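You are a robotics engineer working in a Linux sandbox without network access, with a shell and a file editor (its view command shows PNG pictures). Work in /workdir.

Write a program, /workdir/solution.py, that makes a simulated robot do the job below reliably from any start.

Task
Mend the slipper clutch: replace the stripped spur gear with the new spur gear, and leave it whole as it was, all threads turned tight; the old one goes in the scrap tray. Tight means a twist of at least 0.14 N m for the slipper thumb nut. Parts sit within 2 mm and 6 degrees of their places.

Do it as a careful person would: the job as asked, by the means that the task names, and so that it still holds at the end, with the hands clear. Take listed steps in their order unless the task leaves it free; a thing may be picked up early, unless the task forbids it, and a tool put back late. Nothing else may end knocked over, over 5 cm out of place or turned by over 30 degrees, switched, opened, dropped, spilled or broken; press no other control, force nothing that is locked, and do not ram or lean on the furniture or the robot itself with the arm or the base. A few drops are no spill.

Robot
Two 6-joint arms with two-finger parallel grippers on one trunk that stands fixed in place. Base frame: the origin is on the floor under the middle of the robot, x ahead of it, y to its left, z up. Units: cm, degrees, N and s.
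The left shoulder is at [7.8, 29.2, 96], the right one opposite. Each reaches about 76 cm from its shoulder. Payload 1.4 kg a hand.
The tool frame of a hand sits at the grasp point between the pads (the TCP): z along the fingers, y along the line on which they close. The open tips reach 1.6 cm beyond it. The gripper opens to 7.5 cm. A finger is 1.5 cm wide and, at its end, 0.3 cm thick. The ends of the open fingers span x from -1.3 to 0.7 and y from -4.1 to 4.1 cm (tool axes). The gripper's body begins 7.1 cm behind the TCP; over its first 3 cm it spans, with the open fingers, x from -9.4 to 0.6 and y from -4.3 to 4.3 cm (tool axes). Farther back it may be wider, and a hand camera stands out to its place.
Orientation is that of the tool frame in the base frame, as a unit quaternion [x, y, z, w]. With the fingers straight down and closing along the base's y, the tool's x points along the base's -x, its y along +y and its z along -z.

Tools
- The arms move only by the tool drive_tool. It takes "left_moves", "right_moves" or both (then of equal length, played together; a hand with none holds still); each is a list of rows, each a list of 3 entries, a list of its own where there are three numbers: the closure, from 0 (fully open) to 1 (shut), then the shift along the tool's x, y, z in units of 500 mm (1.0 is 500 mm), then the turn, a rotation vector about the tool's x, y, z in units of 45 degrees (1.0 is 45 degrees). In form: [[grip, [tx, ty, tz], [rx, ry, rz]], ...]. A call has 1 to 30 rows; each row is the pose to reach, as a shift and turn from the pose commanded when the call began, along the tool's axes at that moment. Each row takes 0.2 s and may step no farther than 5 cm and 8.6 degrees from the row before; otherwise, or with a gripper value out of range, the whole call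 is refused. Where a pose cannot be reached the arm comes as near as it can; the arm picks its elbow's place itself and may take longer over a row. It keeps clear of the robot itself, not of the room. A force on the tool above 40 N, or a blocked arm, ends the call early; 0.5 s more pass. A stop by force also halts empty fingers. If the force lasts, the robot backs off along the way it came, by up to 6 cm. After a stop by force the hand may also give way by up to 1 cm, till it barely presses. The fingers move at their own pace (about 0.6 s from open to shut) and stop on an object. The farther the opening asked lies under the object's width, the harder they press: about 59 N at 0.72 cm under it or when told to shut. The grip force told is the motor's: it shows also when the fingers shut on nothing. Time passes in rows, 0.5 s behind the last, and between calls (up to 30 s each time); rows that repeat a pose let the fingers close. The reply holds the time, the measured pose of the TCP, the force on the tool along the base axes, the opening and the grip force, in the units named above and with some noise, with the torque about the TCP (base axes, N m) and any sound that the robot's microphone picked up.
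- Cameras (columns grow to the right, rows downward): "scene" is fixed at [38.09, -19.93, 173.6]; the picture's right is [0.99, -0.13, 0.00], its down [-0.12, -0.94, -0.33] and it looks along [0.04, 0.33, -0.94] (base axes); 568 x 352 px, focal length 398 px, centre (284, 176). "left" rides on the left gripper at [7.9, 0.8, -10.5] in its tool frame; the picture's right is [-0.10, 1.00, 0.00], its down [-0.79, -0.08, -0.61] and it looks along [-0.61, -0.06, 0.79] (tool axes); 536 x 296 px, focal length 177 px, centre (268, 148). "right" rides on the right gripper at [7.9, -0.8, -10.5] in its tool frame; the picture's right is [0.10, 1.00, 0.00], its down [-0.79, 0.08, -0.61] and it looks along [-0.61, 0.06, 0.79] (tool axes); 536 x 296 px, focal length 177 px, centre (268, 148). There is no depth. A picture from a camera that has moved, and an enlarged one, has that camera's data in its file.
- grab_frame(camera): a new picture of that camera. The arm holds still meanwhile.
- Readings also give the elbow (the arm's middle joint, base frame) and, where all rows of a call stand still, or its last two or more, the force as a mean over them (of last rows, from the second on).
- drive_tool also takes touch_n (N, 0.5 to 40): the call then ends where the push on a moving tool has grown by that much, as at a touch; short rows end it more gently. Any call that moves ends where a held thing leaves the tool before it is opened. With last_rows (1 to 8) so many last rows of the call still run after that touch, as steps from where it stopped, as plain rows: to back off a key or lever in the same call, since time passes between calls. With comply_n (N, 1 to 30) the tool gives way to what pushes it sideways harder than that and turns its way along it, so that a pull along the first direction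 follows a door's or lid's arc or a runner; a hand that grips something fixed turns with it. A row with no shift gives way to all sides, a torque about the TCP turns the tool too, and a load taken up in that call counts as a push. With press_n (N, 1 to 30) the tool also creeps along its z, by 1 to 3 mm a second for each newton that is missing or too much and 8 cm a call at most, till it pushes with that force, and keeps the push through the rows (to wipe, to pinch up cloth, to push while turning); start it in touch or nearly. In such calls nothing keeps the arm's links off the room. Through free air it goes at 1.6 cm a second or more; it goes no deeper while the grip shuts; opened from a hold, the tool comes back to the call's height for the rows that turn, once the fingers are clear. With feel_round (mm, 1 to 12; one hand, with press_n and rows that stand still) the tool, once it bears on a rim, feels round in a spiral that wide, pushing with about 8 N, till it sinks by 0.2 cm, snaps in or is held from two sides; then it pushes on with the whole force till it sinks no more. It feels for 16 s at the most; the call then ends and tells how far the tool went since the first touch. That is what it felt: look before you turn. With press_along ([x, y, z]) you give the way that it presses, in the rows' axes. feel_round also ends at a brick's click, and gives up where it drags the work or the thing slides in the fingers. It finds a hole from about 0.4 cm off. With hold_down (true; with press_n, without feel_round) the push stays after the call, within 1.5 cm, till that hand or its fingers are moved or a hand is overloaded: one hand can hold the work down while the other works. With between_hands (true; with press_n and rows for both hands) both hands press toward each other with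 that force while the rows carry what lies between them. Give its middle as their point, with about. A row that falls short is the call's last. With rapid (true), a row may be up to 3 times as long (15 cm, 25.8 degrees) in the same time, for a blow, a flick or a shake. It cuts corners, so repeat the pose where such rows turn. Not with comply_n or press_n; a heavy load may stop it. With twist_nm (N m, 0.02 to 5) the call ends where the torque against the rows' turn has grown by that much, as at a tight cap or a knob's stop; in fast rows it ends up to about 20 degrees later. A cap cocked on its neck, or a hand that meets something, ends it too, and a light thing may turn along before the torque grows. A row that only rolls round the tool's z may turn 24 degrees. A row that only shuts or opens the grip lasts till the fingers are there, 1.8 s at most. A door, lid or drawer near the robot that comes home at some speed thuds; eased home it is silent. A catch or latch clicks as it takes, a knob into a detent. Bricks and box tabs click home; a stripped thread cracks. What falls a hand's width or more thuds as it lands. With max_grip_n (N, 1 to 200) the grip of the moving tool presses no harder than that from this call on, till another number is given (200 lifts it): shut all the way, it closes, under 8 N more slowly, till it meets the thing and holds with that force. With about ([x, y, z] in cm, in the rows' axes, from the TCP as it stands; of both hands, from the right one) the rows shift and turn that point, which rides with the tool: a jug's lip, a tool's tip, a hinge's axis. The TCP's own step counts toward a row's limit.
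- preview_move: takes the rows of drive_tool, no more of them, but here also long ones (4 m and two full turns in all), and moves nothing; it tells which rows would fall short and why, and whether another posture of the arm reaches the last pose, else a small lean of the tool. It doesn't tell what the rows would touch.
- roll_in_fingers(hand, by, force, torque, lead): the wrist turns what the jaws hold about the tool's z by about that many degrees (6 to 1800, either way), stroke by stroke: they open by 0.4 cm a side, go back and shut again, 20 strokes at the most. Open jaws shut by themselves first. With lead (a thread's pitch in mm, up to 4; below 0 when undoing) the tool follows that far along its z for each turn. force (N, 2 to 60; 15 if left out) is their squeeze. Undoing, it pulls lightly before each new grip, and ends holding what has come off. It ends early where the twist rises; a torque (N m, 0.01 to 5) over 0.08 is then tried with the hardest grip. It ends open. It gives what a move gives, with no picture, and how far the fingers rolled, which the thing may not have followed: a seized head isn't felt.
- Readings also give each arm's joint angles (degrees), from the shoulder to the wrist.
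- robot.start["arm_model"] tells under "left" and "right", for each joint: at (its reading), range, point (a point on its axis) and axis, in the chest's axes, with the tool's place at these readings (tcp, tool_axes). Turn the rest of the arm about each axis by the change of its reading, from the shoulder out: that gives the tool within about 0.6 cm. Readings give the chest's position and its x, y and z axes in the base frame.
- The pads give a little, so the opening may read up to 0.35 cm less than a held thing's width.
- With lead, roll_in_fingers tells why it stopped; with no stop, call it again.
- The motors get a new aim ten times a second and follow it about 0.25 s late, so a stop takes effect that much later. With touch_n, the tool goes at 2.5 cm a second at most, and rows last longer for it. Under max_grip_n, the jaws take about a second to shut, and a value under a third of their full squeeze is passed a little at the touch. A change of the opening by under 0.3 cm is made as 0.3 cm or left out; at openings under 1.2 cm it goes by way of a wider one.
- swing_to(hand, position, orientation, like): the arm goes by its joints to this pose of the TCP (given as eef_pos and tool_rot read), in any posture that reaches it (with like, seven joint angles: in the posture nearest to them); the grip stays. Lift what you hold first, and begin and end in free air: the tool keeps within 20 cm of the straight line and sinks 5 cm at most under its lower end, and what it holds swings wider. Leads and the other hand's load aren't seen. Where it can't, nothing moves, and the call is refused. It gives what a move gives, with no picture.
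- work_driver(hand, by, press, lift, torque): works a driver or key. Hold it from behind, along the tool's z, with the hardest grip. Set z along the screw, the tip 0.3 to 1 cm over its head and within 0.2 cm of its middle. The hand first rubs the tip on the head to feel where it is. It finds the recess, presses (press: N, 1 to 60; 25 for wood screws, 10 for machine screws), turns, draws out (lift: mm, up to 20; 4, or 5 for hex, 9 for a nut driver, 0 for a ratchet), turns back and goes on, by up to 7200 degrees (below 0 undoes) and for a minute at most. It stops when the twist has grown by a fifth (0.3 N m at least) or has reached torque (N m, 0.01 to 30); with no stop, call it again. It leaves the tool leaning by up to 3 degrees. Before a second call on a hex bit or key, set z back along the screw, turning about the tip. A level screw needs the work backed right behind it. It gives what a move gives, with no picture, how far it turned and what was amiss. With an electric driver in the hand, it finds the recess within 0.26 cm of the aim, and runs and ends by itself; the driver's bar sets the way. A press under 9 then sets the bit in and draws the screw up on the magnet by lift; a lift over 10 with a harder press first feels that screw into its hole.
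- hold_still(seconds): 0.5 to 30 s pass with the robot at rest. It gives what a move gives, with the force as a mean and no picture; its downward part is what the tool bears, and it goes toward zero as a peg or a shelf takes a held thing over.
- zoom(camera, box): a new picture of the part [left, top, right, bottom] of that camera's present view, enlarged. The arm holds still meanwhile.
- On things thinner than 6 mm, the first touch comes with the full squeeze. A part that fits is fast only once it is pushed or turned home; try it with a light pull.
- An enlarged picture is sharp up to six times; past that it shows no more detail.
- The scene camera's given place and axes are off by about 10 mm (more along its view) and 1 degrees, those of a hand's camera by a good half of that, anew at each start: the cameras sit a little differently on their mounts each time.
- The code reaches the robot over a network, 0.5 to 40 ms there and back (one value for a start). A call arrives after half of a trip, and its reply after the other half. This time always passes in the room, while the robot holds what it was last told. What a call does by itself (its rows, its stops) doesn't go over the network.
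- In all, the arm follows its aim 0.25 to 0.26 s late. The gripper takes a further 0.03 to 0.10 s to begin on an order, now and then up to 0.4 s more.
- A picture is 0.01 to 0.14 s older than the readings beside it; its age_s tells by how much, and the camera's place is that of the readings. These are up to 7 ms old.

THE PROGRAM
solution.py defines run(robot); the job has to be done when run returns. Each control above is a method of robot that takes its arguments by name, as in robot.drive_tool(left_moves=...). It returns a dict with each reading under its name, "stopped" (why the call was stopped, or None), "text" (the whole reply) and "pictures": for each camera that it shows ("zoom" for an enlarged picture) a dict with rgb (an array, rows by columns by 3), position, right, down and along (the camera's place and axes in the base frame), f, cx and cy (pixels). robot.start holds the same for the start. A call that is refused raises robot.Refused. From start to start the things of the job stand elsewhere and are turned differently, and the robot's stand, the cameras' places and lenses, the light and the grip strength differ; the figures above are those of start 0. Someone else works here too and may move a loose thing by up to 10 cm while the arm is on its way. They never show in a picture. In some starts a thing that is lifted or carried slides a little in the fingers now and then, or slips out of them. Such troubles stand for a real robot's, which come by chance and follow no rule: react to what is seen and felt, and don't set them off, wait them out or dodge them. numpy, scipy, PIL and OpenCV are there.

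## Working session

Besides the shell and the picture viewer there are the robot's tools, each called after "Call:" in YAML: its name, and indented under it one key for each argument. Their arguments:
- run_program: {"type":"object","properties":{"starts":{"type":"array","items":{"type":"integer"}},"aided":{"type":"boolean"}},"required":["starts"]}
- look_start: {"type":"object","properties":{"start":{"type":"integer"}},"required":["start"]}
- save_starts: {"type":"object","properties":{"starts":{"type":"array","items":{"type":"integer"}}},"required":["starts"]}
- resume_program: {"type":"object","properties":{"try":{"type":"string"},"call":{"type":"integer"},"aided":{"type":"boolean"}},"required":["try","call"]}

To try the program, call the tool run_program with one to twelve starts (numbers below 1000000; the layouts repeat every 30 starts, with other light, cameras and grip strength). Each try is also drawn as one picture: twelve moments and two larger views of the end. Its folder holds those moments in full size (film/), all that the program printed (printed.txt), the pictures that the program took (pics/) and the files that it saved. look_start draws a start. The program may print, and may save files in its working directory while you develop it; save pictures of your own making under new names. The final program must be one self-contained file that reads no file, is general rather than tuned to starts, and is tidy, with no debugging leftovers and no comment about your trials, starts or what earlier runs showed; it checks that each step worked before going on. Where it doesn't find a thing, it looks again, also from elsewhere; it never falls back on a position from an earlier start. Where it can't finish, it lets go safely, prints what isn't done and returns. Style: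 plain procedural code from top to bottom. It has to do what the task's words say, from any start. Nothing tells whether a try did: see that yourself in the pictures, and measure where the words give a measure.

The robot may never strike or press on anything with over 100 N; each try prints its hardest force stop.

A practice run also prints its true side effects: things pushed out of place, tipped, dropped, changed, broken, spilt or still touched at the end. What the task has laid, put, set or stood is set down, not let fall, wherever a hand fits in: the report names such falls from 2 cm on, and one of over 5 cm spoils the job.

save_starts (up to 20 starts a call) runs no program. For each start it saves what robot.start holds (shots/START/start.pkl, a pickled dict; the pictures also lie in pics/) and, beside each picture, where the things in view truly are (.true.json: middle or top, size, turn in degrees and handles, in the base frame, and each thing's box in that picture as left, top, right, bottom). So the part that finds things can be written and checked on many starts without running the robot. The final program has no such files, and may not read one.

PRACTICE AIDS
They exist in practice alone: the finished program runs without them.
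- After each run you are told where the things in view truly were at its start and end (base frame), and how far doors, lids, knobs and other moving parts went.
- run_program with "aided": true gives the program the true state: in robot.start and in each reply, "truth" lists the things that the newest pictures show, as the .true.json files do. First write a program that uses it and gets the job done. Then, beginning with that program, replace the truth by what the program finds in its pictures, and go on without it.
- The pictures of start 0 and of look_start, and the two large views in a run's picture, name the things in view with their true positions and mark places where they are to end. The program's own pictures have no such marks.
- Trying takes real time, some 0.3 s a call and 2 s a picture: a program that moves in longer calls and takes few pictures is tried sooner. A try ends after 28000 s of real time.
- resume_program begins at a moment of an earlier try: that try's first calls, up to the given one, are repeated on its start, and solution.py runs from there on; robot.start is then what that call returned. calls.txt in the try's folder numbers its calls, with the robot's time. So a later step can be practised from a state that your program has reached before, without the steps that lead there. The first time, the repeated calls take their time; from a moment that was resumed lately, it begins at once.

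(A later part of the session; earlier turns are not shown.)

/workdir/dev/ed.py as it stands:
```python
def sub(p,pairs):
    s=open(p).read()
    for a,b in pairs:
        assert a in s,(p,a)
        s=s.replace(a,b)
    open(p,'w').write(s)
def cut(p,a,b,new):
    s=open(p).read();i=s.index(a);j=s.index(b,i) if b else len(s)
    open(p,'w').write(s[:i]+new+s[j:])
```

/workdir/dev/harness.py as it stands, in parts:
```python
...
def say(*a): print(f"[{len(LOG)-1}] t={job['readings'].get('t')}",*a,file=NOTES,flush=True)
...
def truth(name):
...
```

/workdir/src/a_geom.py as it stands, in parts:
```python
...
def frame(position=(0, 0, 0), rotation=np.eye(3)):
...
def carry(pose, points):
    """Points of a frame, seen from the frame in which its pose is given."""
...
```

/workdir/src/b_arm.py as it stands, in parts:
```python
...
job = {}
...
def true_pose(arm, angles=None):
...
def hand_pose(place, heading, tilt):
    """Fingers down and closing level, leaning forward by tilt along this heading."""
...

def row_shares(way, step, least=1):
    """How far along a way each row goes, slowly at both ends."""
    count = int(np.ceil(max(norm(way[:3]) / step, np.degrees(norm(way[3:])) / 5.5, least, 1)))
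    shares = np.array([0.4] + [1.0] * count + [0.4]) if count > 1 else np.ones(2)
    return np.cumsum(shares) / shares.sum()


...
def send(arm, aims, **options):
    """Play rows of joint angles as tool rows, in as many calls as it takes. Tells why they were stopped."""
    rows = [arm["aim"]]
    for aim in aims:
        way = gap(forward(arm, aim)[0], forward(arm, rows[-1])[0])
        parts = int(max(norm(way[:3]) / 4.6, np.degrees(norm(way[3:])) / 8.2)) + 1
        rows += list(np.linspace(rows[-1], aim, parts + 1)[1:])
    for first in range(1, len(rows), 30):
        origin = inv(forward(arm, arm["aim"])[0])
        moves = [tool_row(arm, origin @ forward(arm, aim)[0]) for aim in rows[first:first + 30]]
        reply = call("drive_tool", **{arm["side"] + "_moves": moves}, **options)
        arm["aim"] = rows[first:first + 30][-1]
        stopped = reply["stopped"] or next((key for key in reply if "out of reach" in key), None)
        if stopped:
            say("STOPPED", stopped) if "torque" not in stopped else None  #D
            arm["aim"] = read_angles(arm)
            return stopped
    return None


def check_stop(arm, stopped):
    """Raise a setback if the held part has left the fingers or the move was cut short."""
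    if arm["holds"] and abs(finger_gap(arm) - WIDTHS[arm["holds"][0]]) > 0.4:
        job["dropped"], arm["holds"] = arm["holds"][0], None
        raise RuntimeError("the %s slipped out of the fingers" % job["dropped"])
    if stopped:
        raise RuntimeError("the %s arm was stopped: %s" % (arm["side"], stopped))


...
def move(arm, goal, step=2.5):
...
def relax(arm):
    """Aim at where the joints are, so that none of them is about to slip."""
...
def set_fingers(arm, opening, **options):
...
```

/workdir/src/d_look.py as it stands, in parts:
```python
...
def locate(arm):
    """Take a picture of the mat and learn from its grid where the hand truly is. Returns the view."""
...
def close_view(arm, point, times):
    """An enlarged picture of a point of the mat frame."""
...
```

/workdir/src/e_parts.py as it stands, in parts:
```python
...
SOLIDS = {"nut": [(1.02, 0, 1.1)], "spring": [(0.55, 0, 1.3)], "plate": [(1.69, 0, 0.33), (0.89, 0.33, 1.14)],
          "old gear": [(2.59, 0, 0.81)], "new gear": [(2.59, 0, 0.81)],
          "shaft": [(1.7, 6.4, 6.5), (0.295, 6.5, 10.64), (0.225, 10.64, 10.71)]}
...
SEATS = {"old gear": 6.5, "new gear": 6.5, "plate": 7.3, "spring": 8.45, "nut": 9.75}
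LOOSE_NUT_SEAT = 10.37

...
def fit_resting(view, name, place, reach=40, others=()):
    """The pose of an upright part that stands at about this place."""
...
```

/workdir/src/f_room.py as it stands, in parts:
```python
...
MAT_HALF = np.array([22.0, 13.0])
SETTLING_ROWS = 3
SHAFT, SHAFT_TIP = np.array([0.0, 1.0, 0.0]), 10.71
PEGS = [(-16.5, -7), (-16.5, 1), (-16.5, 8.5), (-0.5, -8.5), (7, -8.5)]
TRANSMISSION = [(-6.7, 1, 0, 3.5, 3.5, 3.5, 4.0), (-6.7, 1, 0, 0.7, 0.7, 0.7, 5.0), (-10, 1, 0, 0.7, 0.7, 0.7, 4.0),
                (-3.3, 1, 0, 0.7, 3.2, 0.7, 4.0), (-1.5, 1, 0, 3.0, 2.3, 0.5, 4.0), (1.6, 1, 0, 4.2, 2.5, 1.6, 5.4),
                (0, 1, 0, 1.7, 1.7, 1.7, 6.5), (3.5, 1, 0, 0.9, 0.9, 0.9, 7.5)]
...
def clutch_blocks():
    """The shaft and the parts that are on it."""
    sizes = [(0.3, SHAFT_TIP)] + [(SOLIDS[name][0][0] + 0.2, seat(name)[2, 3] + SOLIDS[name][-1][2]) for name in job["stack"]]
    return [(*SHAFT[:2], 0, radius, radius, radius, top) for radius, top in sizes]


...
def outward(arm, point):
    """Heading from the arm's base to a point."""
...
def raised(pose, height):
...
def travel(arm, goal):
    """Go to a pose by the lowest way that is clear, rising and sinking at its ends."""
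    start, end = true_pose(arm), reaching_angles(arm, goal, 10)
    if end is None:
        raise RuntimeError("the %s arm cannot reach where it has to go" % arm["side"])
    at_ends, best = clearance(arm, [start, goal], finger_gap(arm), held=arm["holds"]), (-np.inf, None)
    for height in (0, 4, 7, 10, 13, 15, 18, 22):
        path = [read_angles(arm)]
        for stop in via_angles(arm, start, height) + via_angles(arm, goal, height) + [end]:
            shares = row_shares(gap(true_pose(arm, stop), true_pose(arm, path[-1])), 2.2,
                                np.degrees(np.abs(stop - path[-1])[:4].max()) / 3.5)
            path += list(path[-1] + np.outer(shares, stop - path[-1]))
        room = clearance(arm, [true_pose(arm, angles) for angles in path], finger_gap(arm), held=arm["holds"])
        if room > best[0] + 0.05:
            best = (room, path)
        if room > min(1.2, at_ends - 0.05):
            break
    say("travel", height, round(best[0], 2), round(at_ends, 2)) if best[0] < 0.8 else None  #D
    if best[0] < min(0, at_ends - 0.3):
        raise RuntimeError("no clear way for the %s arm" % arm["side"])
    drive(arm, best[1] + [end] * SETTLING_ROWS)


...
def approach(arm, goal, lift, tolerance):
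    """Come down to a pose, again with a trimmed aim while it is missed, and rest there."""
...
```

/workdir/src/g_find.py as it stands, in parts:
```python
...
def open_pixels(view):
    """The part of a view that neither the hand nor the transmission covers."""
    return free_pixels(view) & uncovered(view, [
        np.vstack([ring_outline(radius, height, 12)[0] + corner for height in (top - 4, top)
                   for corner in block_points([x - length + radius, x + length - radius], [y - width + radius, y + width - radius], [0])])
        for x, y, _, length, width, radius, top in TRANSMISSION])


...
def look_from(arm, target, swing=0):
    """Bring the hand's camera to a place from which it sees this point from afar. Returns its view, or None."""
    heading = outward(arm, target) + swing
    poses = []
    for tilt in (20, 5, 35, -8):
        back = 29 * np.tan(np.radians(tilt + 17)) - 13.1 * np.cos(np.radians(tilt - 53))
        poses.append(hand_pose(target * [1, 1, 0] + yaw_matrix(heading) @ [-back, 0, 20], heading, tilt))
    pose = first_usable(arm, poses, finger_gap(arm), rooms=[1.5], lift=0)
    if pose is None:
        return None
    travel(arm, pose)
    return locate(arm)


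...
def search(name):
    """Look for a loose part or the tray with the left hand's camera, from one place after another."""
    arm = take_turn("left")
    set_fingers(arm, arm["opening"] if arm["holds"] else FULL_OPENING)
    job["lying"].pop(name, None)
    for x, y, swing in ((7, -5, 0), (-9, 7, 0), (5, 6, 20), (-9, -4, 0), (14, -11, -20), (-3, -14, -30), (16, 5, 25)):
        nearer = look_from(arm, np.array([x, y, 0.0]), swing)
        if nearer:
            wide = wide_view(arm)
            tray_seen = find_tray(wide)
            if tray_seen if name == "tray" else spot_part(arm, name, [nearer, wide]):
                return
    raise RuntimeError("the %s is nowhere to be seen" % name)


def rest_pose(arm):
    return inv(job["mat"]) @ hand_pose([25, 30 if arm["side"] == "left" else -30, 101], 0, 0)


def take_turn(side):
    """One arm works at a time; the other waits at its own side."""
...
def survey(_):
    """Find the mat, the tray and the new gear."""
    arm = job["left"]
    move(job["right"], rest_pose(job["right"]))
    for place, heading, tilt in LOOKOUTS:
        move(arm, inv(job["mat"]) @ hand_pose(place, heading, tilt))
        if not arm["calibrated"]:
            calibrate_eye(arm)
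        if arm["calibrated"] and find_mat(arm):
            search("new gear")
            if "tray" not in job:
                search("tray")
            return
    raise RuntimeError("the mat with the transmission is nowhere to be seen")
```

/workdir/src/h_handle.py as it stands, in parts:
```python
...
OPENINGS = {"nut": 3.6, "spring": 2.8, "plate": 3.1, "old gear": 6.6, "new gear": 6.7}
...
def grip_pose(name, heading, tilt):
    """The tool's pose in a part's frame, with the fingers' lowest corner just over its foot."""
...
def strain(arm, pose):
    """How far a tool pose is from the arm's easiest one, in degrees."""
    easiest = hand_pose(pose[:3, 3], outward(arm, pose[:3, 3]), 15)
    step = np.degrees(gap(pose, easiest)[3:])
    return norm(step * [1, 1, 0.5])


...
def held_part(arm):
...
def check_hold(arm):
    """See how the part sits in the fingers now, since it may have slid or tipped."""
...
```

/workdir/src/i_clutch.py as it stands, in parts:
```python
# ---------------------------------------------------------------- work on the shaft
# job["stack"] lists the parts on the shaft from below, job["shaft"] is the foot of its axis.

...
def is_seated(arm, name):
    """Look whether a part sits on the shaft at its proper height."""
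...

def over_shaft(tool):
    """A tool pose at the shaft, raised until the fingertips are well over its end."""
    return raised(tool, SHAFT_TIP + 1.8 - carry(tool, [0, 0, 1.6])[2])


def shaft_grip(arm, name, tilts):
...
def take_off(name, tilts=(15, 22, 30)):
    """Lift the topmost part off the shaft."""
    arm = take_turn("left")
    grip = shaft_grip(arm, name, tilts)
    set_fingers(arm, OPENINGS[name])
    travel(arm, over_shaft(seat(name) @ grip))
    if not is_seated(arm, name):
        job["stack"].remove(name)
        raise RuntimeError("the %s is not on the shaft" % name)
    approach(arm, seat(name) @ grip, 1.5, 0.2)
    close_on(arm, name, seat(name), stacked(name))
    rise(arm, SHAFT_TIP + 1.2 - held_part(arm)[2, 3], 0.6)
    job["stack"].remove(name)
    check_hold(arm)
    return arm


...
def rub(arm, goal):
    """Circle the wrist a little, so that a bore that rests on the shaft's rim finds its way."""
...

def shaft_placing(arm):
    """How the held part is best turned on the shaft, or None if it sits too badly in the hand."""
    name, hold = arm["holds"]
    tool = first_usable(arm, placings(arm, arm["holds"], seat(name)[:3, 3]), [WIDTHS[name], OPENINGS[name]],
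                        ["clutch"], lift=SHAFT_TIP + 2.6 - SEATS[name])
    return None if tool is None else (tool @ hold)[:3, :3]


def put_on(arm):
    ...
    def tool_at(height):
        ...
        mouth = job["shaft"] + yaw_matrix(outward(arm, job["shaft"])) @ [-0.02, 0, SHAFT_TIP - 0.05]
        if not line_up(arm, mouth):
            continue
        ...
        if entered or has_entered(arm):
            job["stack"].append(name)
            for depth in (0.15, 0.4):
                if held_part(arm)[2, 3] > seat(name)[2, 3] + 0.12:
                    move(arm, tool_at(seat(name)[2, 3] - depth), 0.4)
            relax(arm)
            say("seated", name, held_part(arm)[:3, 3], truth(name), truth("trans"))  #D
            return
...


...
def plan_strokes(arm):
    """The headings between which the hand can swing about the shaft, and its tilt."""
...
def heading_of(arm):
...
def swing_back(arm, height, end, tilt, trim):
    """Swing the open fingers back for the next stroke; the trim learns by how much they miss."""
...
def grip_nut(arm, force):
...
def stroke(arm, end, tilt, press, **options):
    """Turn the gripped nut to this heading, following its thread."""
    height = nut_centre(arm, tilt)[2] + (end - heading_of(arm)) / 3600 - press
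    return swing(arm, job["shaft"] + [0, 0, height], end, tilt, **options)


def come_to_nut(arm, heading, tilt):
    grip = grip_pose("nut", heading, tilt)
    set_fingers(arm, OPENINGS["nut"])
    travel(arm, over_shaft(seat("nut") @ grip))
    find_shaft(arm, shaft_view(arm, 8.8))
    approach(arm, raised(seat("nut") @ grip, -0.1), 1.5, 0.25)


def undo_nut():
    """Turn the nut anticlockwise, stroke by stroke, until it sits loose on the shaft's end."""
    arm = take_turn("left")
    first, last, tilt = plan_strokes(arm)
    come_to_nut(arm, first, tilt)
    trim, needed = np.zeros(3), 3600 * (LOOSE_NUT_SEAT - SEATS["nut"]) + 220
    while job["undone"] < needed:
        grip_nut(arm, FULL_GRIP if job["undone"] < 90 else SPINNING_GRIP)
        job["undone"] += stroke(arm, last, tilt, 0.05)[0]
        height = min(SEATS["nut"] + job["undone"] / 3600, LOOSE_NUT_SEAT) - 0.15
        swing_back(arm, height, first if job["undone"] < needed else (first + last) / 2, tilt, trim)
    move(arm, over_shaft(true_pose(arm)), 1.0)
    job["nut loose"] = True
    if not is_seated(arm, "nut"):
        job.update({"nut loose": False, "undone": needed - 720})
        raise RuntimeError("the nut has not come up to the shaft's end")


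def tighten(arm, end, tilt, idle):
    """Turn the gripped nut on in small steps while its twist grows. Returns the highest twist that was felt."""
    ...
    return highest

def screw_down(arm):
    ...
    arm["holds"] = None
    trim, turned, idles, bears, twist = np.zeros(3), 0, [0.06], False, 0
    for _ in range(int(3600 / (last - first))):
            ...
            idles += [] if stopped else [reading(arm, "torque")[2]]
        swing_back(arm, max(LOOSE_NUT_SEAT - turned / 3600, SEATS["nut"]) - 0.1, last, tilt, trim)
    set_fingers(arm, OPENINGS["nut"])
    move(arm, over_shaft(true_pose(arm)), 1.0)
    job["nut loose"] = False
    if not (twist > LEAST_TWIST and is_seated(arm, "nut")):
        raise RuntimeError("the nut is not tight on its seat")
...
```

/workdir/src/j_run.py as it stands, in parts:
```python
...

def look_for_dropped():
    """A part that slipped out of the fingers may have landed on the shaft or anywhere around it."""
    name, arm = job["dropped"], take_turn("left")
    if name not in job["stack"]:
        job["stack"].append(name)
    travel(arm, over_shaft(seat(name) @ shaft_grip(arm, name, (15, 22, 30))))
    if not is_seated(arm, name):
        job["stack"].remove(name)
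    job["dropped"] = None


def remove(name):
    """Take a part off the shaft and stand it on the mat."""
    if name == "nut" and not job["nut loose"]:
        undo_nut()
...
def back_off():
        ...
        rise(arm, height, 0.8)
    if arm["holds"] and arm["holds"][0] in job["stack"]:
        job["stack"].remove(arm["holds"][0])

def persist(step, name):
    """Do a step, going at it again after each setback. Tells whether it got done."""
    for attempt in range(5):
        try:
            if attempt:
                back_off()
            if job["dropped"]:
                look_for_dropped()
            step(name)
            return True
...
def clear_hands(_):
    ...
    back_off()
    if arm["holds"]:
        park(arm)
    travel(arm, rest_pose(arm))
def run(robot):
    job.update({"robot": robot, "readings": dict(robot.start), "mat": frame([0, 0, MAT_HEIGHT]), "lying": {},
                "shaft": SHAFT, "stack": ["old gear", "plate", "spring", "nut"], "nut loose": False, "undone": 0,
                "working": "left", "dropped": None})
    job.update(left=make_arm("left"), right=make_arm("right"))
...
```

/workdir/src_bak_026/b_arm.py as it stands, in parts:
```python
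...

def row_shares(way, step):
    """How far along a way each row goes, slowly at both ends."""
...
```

```bash
cd /workdir && tail -8 runs/030*/notes.txt | cut -c1-260
```

```text
[29] t=29.0 (50, 3) [47.262 49.192 62.145] [-0.0, -0.0, 0.0, -0.0, -0.0, 0.0, 0.0] [0.0, 0.0, 0.0, 0.0, 0.0, 0.0, 0.0] [-0.01, -0.01, -0.01, 0.0, 0.0, 0.0, 0.0]
[37] t=34.6 (80, 3) [28.125 80.387 49.706] [0.0, -0.0, 0.0, 0.0, 0.0, 0.0, 0.0] [0.0, 0.0, 0.0, 0.0, 0.0, 0.0, 0.0] [0.01, 0.0, 0.0, 0.0, 0.0, 0.0, 0.0]
[45] t=40.3 (50, 3) [46.407 50.72  61.026] [-0.0, -0.0, -0.0, -0.0, -0.0, -0.0, 0.0] [0.0, 0.0, 0.0, 0.0, 0.0, 0.0, 0.0] [0.0, 0.0, 0.0, 0.0, 0.0, 0.0, 0.0]
[53] t=45.7 (22, 3) [62.596 22.065 75.54 ] [1.18, 0.97, 0.45, 0.0, 0.0, 0.0, 0.0] [3.6, 3.0, 1.5, 0.0, 0.0, 0.0, 0.0] [-0.13, 0.15, 0.14, 0.01, 0.0, 0.0, 0.0]
[61] t=51.2 (50, 3) [47.453 51.005 62.005] [-0.77, -0.39, -0.02, -0.01, -0.01, -0.0, 0.0] [2.5, 1.3, 0.1, 0.0, 0.0, 0.0, 0.0] [-0.04, -0.17, -0.02, -0.01, -0.01, -0.01, 0.0]
[69] t=59.5 (22, 1.2) [62.915 20.15  75.556] [0.15, 0.02, 0.01, 0.0, 0.0, 0.0, 0.0] [0.5, 0.1, 0.0, 0.0, 0.0, 0.0, 0.0] [-0.03, 0.01, 0.01, 0.01, 0.0, 0.0, 0.0]
[77] t=68.0 (50, 1.2) [47.419 49.273 61.939] [-0.01, -0.0, -0.01, -0.0, 0.0, -0.0, 0.0] [0.0, 0.0, 0.0, 0.0, 0.0, 0.0, 0.0] [0.0, 0.0, 0.0, 0.0, 0.0, 0.0, 0.0]
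[85] t=72.4 (36, 3) [54.208 36.991 67.181] [0.0, 0.0, 0.0, 0.0, 0.0, -0.0, 0.0] [0.0, 0.0, 0.0, 0.0, 0.0, 0.0, 0.0] [-0.03, -0.01, 0.0, 0.0, 0.0, 0.0, 0.0]
```

```bash
cd /workdir && grep -h ' seated ' runs/027*/notes.txt | cut -d' ' -f3- | sed 's/<trans.*//' | sort -k2,2 -s | cut -c1-100; grep -h -c ' line ' runs/027*/notes.txt | paste -sd' '; grep -h ' plunge ' runs/027*/notes.txt | awk '{print}' | cut -c1-140 | awk -F'[][]' '{split($4,a," "); if (a[3]>-0.33) print}'
```

```text
seated new gear [0.096 0.998 6.503] <new gear [0.07, 1.06, 6.9] y-71 t0> 
seated new gear [0.037 0.856 6.473] <new gear [0.0, 0.99, 6.9] y98 t1> 
seated new gear [0.114 0.925 6.474] <new gear [0.07, 1.06, 6.9] y81 t1> 
seated new gear [0.088 0.971 6.479] <new gear [0.07, 1.06, 6.9] y31 t0> 
seated new gear [0.095 0.823 6.489] <new gear [0.07, 1.06, 6.9] y118 t0> 
seated new gear [0.072 1.041 6.53 ] <new gear [0.0, 0.99, 6.9] y28 t0> 
seated new gear [0.003 0.971 6.496] <new gear [-0.0, 0.99, 6.9] y162 t0> 
seated new gear [0.031 1.012 6.587] <new gear [-0.0, 0.99, 6.9] y125 t0> 
seated new gear [0.093 0.852 6.517] <new gear [-0.0, 0.99, 6.9] y-72 t0> 
seated new gear [0.065 0.837 6.485] <new gear [0.07, 0.92, 6.9] y118 t0> 
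seated new gear [0.185 0.87  6.466] <new gear [0.0, 0.99, 6.9] y-82 t1> 
seated nut [-0.043  1.033 10.408] <nut [0.0, 0.99, 10.9] y13 t0> 
seated nut [ 0.026  0.936 10.473] <nut [0.07, 0.92, 10.9] y11 t0> 
seated nut [ 0.034  0.998 10.439] <nut [0.0, 0.99, 10.9] y11 t0> 
seated nut [ 0.015  0.977 10.39 ] <nut [0.0, 0.99, 10.9] y13 t0> 
seated nut [ 0.044  1.043 10.413] <nut [0.07, 1.06, 10.9] y37 t0> 
seated nut [ 0.092  0.936 10.455] <nut [0.07, 0.92, 10.9] y10 t0> 
seated nut [ 0.022  0.985 10.459] <nut [-0.0, 0.99, 10.9] y22 t0> 
seated nut [ 0.098  0.973 10.444] <nut [-0.0, 0.99, 10.9] y15 t0> 
seated nut [ 0.027  0.983 10.397] <nut [0.07, 0.92, 10.9] y21 t0> 
seated nut [ 0.019  1.044 10.416] <nut [0.0, 0.99, 10.9] y20 t0> 
seated plate [0.056 1.194 7.365] <plate [0.0, 0.99, 7.9] y-41 t0> 
seated plate [0.173 0.877 7.36 ] <plate [0.07, 0.92, 7.9] y-45 t1> 
seated plate [0.069 1.003 7.312] <plate [0.0, 0.99, 7.9] y-90 t1> 
seated plate [0.099 1.056 7.369] <plate [0.0, 0.99, 7.9] y-44 t0> 
seated plate [0.229 0.934 7.555] <plate [0.07, 1.06, 8.1] y-42 t2> 
seated plate [0.05  0.935 7.36 ] <plate [0.0, 0.99, 7.9] y-45 t0> 
seated plate [0.093 1.026 7.333] <plate [-0.0, 0.99, 7.9] y-48 t0> 
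seated plate [0.032 1.145 7.283] <plate [-0.0, 0.99, 7.9] y-46 t1> 
seated plate [0.095 0.978 7.288] <plate [0.07, 1.06, 7.9] y-42 t0> 
seated plate [0.116 0.966 7.298] <plate [0.07, 0.92, 7.9] y-51 t1> 
seated plate [0.112 1.034 7.297] <plate [0.0, 0.99, 7.9] y-49 t1> 
seated spring [0.105 1.033 8.504] <spring [0.07, 1.06, 9.2] y-46 t0> 
seated spring [0.053 0.971 8.58 ] <spring [0.07, 0.92, 9.2] y-42 t0> 
seated spring [0.099 1.063 8.507] <spring [0.07, 1.06, 9.2] y-40 t0> 
seated spring [0.072 0.949 8.497] <spring [0.0, 1.13, 9.2] y-70 t0> 
seated spring [0.172 0.995 8.628] <spring [0.07, 1.06, 9.3] y-50 t0> 
seated spring [0.074 1.017 8.49 ] <spring [0.0, 0.99, 9.2] y-44 t0> 
seated spring [0.099 0.992 8.431] <spring [0.07, 0.92, 9.2] y-43 t1> 
seated spring [0.116 1.129 8.482] <spring [0.07, 0.92, 9.2] y-27 t0> 
seated spring [0.216 0.971 9.192] <spring [0.07, 1.06, 9.9] y-52 t1> 
seated spring [0.048 0.924 9.213] <spring [0.07, 0.92, 9.9] y-54 t0> 
seated spring [0.071 1.063 8.508] <spring [0.0, 0.99, 9.2] y-62 t1> 
23 36 30 15 0 35 18 26 24 13 19 19
[268] t=422.4 plunge [ 0.04  -0.004 -0.173] [ 1.9 -1.   1.3] <plate [-0.07, 0.92, 11.2] y-45 t0>
[250] t=412.8 plunge [-0.148 -0.043 -0.069] [-3.1  1.1  4. ] <plate [-0.28, 0.99, 11.3] y-42 t1>
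[262] t=426.9 plunge [ 0.123  0.078 -0.241] [-3.7  1.5  0.5] <plate [0.07, 1.06, 11.0] y-48 t0>
[301] t=469.7 plunge [-0.094 -0.071 -0.13 ] [-2.7  0.5  2.5] <spring [-0.14, 0.85, 11.4] y-43 t1>
[256] t=408.2 plunge [ 0.065  0.071 -0.206] [-3.5  1.2 -0.2] <plate [-0.0, 0.99, 11.1] y-46 t1>
[295] t=450.2 plunge [ 0.109  0.071 -0.129] [ 2.2 -0.6  2.5] <spring [-0.0, 0.99, 11.3] y-27 t0>
[261] t=412.7 plunge [ 0.022 -0.028 -0.15 ] [ 0.  -0.5  1.5] <plate [-0.07, 1.06, 11.2] y-42 t0>
[300] t=455.8 plunge [ 0.065  0.039 -0.315] [-2.5  2.   0.9] <spring [0.07, 1.06, 11.1] y-52 t1>
[242] t=410.3 plunge [-0.017 -0.014 -0.265] [ 2.9 -1.2  1.8] <new gear [0.07, 0.92, 10.9] y118 t1>
```

```bash
cd /workdir && cat > /tmp/e.py <<'EOF'
exec(open('/workdir/dev/ed.py').read())
sub('src/b_arm.py',[('def row_shares(way, step, least=1):','def row_shares(way, step):'),(', least, 1)))',', 1)))'),
('''        parts = int(max(norm(way[:3]) / 4.6, np.degrees(norm(way[3:])) / 8.2)) + 1
''','''        # A nearly straight elbow has to move slowly, or the hand swings on after it.
        elbow_step = np.radians(np.interp(np.degrees(min(aim[2], rows[-1][2])), [28, 50], [1, 4.5]))
        parts = int(max(norm(way[:3]) / 4.6, np.degrees(norm(way[3:])) / 8.2, abs(aim[2] - rows[-1][2]) / elbow_step)) + 1
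''')])
sub('src/f_room.py',[('2.2,\n                                np.degrees(np.abs(stop - path[-1])[:4].max()) / 3.5)','2.2)'),
 ('best[1] + [end] * SETTLING_ROWS','best[1]'),('SETTLING_ROWS = 3\n',''),
 ('seat(name)[2, 3] + SOLIDS[name][-1][2]) for name in job["stack"]]','foot + SOLIDS[name][-1][2]) for name, foot in job["stack"].items()]')])
sub('src/g_find.py',[('in TRANSMISSION])','in TRANSMISSION + clutch_blocks()])'),
 ('''    return inv(job["mat"]) @ hand_pose([25, 30 if arm["side"] == "left" else -30, 101], 0, 0)''',
  '''    place, heading = ([26, 32, 101], 5) if arm["side"] == "left" else ([15, -49, 101], -65)
    return inv(job["mat"]) @ hand_pose(place, heading, 10)''')])
sub('src/e_parts.py',[('LOOSE_NUT_SEAT = 10.37','LOOSE_NUT_SEAT, THREAD_FOOT = 10.37, 9.17')])
cut('src/i_clutch.py','# job["stack"] lists','def over_shaft','''# job["stack"] holds the parts on the shaft, from below, with their heights; job["shaft"] is the foot of its axis.

SEATING_TWIST, LEAST_TWIST, AIMED_TWIST = 0.17, 0.2, 0.26
SPINNING_GRIP, FULL_GRIP = 24, 200
DEGREES_PER_CM = 3600
WRIST = np.array([0, 0, 0, 1, 1, 0])


def seat(name):
    """The pose of a part on the shaft: where it is, or else where it comes to rest."""
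    return frame(job["shaft"] + [0, 0, job["stack"].get(name, LOOSE_NUT_SEAT if name == "nut" else SEATS[name])])


def stacked(without=None):
    return [("shaft", frame(job["shaft"]))] + [(name, seat(name)) for name in job["stack"] if name != without]


def shaft_view(arm, height):
    locate(arm)
    distance = norm(job["shaft"] + [0, 0, height] - carry(true_pose(arm), arm["eye"][:3, 3]))
    return close_view(arm, job["shaft"] + [0, 0, height], np.clip(distance / 4.2, 2, 6))


def fit_on_shaft(arm, view, name, height):
    """Where the shaft, or a part that is taken to be at this height on it, shows in a view, or None."""
    others = [thing for thing in stacked() if thing[0] != name] + ([(arm["holds"][0], held_part(arm))] if arm["holds"] else [])
    pose, share = fit_resting(view, name, job["shaft"] + [0, 0, height], 40, others)
    say("on shaft", name, pose[:3, 3], round(share, 2), truth(name))  #D
    return pose[:3, 3] if share > 0.33 else None


def find_shaft(arm, view, doubted=None):
    """Measure where the shaft stands, by itself or by a wide part that is known to be on it."""
    for name in ("plate", "new gear", "old gear", "shaft"):
        if name == "shaft" or name in job["stack"] and name != doubted:
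            place = fit_on_shaft(arm, view, name, job["stack"].get(name, 0))
            if place is not None and norm(place[:2] - job["shaft"][:2]) < 1.5:
                job["shaft"] = place * [1, 1, 0]
                return
    raise RuntimeError("the shaft is not where it was")


def check_stack(arm, name):
    """Look whether, and how high, a part sits on the shaft. Notes its height and returns it, or None."""
    view, expected = shaft_view(arm, 8.8), seat(name)[2, 3]
    job["stack"][name] = expected
    find_shaft(arm, view, name)
    eye = view["pose"][:3, 3]
    for height in (expected, SEATS[name], THREAD_FOOT):
        place = fit_on_shaft(arm, view, name, height)
        if place is not None:
            sight = place - eye
            place = eye + sight * np.dot((job["shaft"] - eye)[:2], sight[:2]) / np.dot(sight[:2], sight[:2])
            say("height", name, round(place[2] - expected, 2), round(norm((place - job["shaft"])[:2]), 2))  #D
            if norm((place - job["shaft"])[:2]) < 0.2 and abs(place[2] - height) < 0.5:
                job["stack"][name] = next(level for level in (height, SEATS[name], place[2]) if abs(level - place[2]) < 0.2)
                return job["stack"][name]
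    del job["stack"][name]
    return None


''')
sub('src/i_clutch.py',[('''    if not is_seated(arm, name):
        job["stack"].remove(name)
        raise RuntimeError("the %s is not on the shaft" % name)
''','''    if check_stack(arm, name) is None:
        raise RuntimeError("the %s is not on the shaft" % name)
'''),('''    job["stack"].remove(name)
    check_hold(arm)''','''    del job["stack"][name]
    check_hold(arm)'''),
('''            job["stack"].append(name)
            for depth in (0.15, 0.4):
                if held_part(arm)[2, 3] > seat(name)[2, 3] + 0.12:
                    move(arm, tool_at(seat(name)[2, 3] - depth), 0.4)
            relax(arm)
''','''            slide_down(arm, tool_at(seat(name)[2, 3]))
'''),
('def shaft_placing(arm):','''def slide_down(arm, tool):
    """Lower the held part along the shaft to this tool pose, rubbing it loose if it catches on the way."""
    name = arm["holds"][0]
    job["stack"][name] = seat(name)[2, 3]
    for depth, slack in ((0.15, 0.12), (0.3, 0.12), (0.4, 0.3), (0.5, 0.3)):
        if true_pose(arm)[2, 3] > tool[2, 3] + slack:
            if depth > 0.3:
                locate(arm)
                rub(arm, job["shaft"] + [0, 0, held_part(arm)[2, 3]])
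                say("unjam", held_part(arm)[:3, 3], truth(name))  #D
            move(arm, raised(tool, -depth), 0.4)
    relax(arm)


def shaft_placing(arm):'''),
('(end - heading_of(arm)) / 3600','(end - heading_of(arm)) / DEGREES_PER_CM')])
cut('src/i_clutch.py','def come_to_nut','def tighten','''def come_to_nut(arm, heading, tilt):
    grip = grip_pose("nut", heading, tilt)
    set_fingers(arm, OPENINGS["nut"])
    travel(arm, over_shaft(seat("nut") @ grip))
    if check_stack(arm, "nut") is None:
        raise RuntimeError("the nut is not on the shaft")
    approach(arm, raised(seat("nut") @ grip, -0.1), 1.5, 0.25)


def undo_nut():
    """Turn the nut anticlockwise, stroke by stroke, until it sits loose on the shaft's end."""
    arm = take_turn("left")
    first, last, tilt = plan_strokes(arm)
    come_to_nut(arm, first, tilt)
    trim, height, force = np.zeros(3), job["stack"]["nut"], FULL_GRIP
    free = LOOSE_NUT_SEAT + (0.06 if height == SEATS["nut"] else 0.2)
    while height < free:
        grip_nut(arm, force)
        height, force = height + stroke(arm, last, tilt, 0.05)[0] / DEGREES_PER_CM, SPINNING_GRIP
        job["stack"]["nut"] = min(height, LOOSE_NUT_SEAT)
        swing_back(arm, job["stack"]["nut"] - 0.15, first if height < free else (first + last) / 2, tilt, trim)
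    move(arm, over_shaft(true_pose(arm)), 1.0)
    if check_stack(arm, "nut") != LOOSE_NUT_SEAT:
        raise RuntimeError("the nut has not come up to the shaft's end")


''')
sub('src/i_clutch.py',[('trim, turned, idles, bears, twist = np.zeros(3), 0, [0.06], False, 0','trim, idles, bears, twist = np.zeros(3), [0.06], False, 0\n    turned = DEGREES_PER_CM * (LOOSE_NUT_SEAT - job["stack"]["nut"])'),
('''        swing_back(arm, max(LOOSE_NUT_SEAT - turned / 3600, SEATS["nut"]) - 0.1, last, tilt, trim)''',
'''        job["stack"]["nut"] = max(LOOSE_NUT_SEAT - turned / DEGREES_PER_CM, SEATS["nut"])
        swing_back(arm, job["stack"]["nut"] - 0.1, last, tilt, trim)'''),
('''    job["nut loose"] = False
    if not (twist > LEAST_TWIST and is_seated(arm, "nut")):''','''    job["stack"]["nut"] = SEATS["nut"]
    if check_stack(arm, "nut") != SEATS["nut"] or twist <= LEAST_TWIST:''')])
cut('src/j_run.py','    if name not in job["stack"]:\n        job["stack"].append','def remove','''    travel(arm, over_shaft(seat(name) @ shaft_grip(arm, name, (15, 22, 30))))
    check_stack(arm, name)
    job["dropped"] = None


''')
sub('src/j_run.py',[('if name == "nut" and not job["nut loose"]:','if name == "nut" and seat(name)[2, 3] < LOOSE_NUT_SEAT:'),
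('''    arm = job["left"]
    if name not in job["stack"]:''','''    arm = job["left"]
    if name != "nut" and seat(name)[2, 3] != SEATS[name]:
        take_off(name)
    if name not in job["stack"]:'''),
('''    if not is_seated(arm, name):
        job["stack"].remove(name)
''','''    if check_stack(arm, name) != SEATS[name]:
'''),
('''    if arm["holds"] and arm["holds"][0] in job["stack"]:
        job["stack"].remove(arm["holds"][0])''','''    if arm["holds"]:
        job["stack"].pop(arm["holds"][0], None)'''),
('''"stack": ["old gear", "plate", "spring", "nut"], "nut loose": False, "undone": 0,''','''"stack": {name: SEATS[name] for name in ("old gear", "plate", "spring", "nut")},''')])
EOF
python3 /tmp/e.py; grep -n 'is_seated\|nut loose\|"\].remove\|"\].append' src/*.py; python3 build.py dev
```

```text
1886 lines
```

```bash
cd /workdir && cat > /tmp/e.py <<'EOF'
exec(open('/workdir/dev/ed.py').read())
sub('src/b_arm.py',[('''        job["dropped"], arm["holds"] = arm["holds"][0], None
        raise RuntimeError("the %s slipped out of the fingers" % job["dropped"])''','''        job["missing"], arm["holds"] = arm["holds"][0], None
        raise RuntimeError("the %s slipped out of the fingers" % job["missing"])''')])
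sub('src/g_find.py',[('''    raise RuntimeError("the %s is nowhere to be seen" % name)''','''    job["missing"] = name
    raise RuntimeError("the %s is nowhere to be seen" % name)'''),
('heading = outward(arm, target) + swing\n','heading = outward(arm, target) + swing + job["sidestep"]\n')])
sub('src/h_handle.py',[('outward(arm, pose[:3, 3]), 15)\n    step','outward(arm, pose[:3, 3]) + job["sidestep"], 15)\n    step')])
cut('src/j_run.py','def look_for_dropped','def remove','''def look_for_missing():
    """A part that slipped out of the fingers, or is not found on the table, may be on the shaft."""
    name = job["missing"]
    if name in SEATS and all(SEATS[other] < SEATS[name] for other in job["stack"] if other != name):
        arm = take_turn("left")
        travel(arm, over_shaft(seat(name) @ shaft_grip(arm, name, (15, 22, 30))))
        check_stack(arm, name)
    job["missing"] = None


''')
sub('src/j_run.py',[('''    """Do a step, going at it again after each setback. Tells whether it got done."""
    for attempt in range(5):
        try:''','''    """Do a step, going at it again after each setback, then also from other sides. Tells whether it got done."""
    for attempt, sidestep in enumerate((0, 0, 25, -25, 0, 40, -40)):
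        job["sidestep"] = sidestep
        try:'''),('''            if job["dropped"]:
                look_for_dropped()
''','''                look_for_missing()
'''),('"dropped": None','"missing": None')])
sub('src/i_clutch.py',[('''    del job["stack"][name]
    return None''','''    del job["stack"][name]
    job["missing"] = name
    return None''')])
EOF
python3 /tmp/e.py; grep -n 'dropped' src/*.py; python3 build.py dev
```

```text
1890 lines
```

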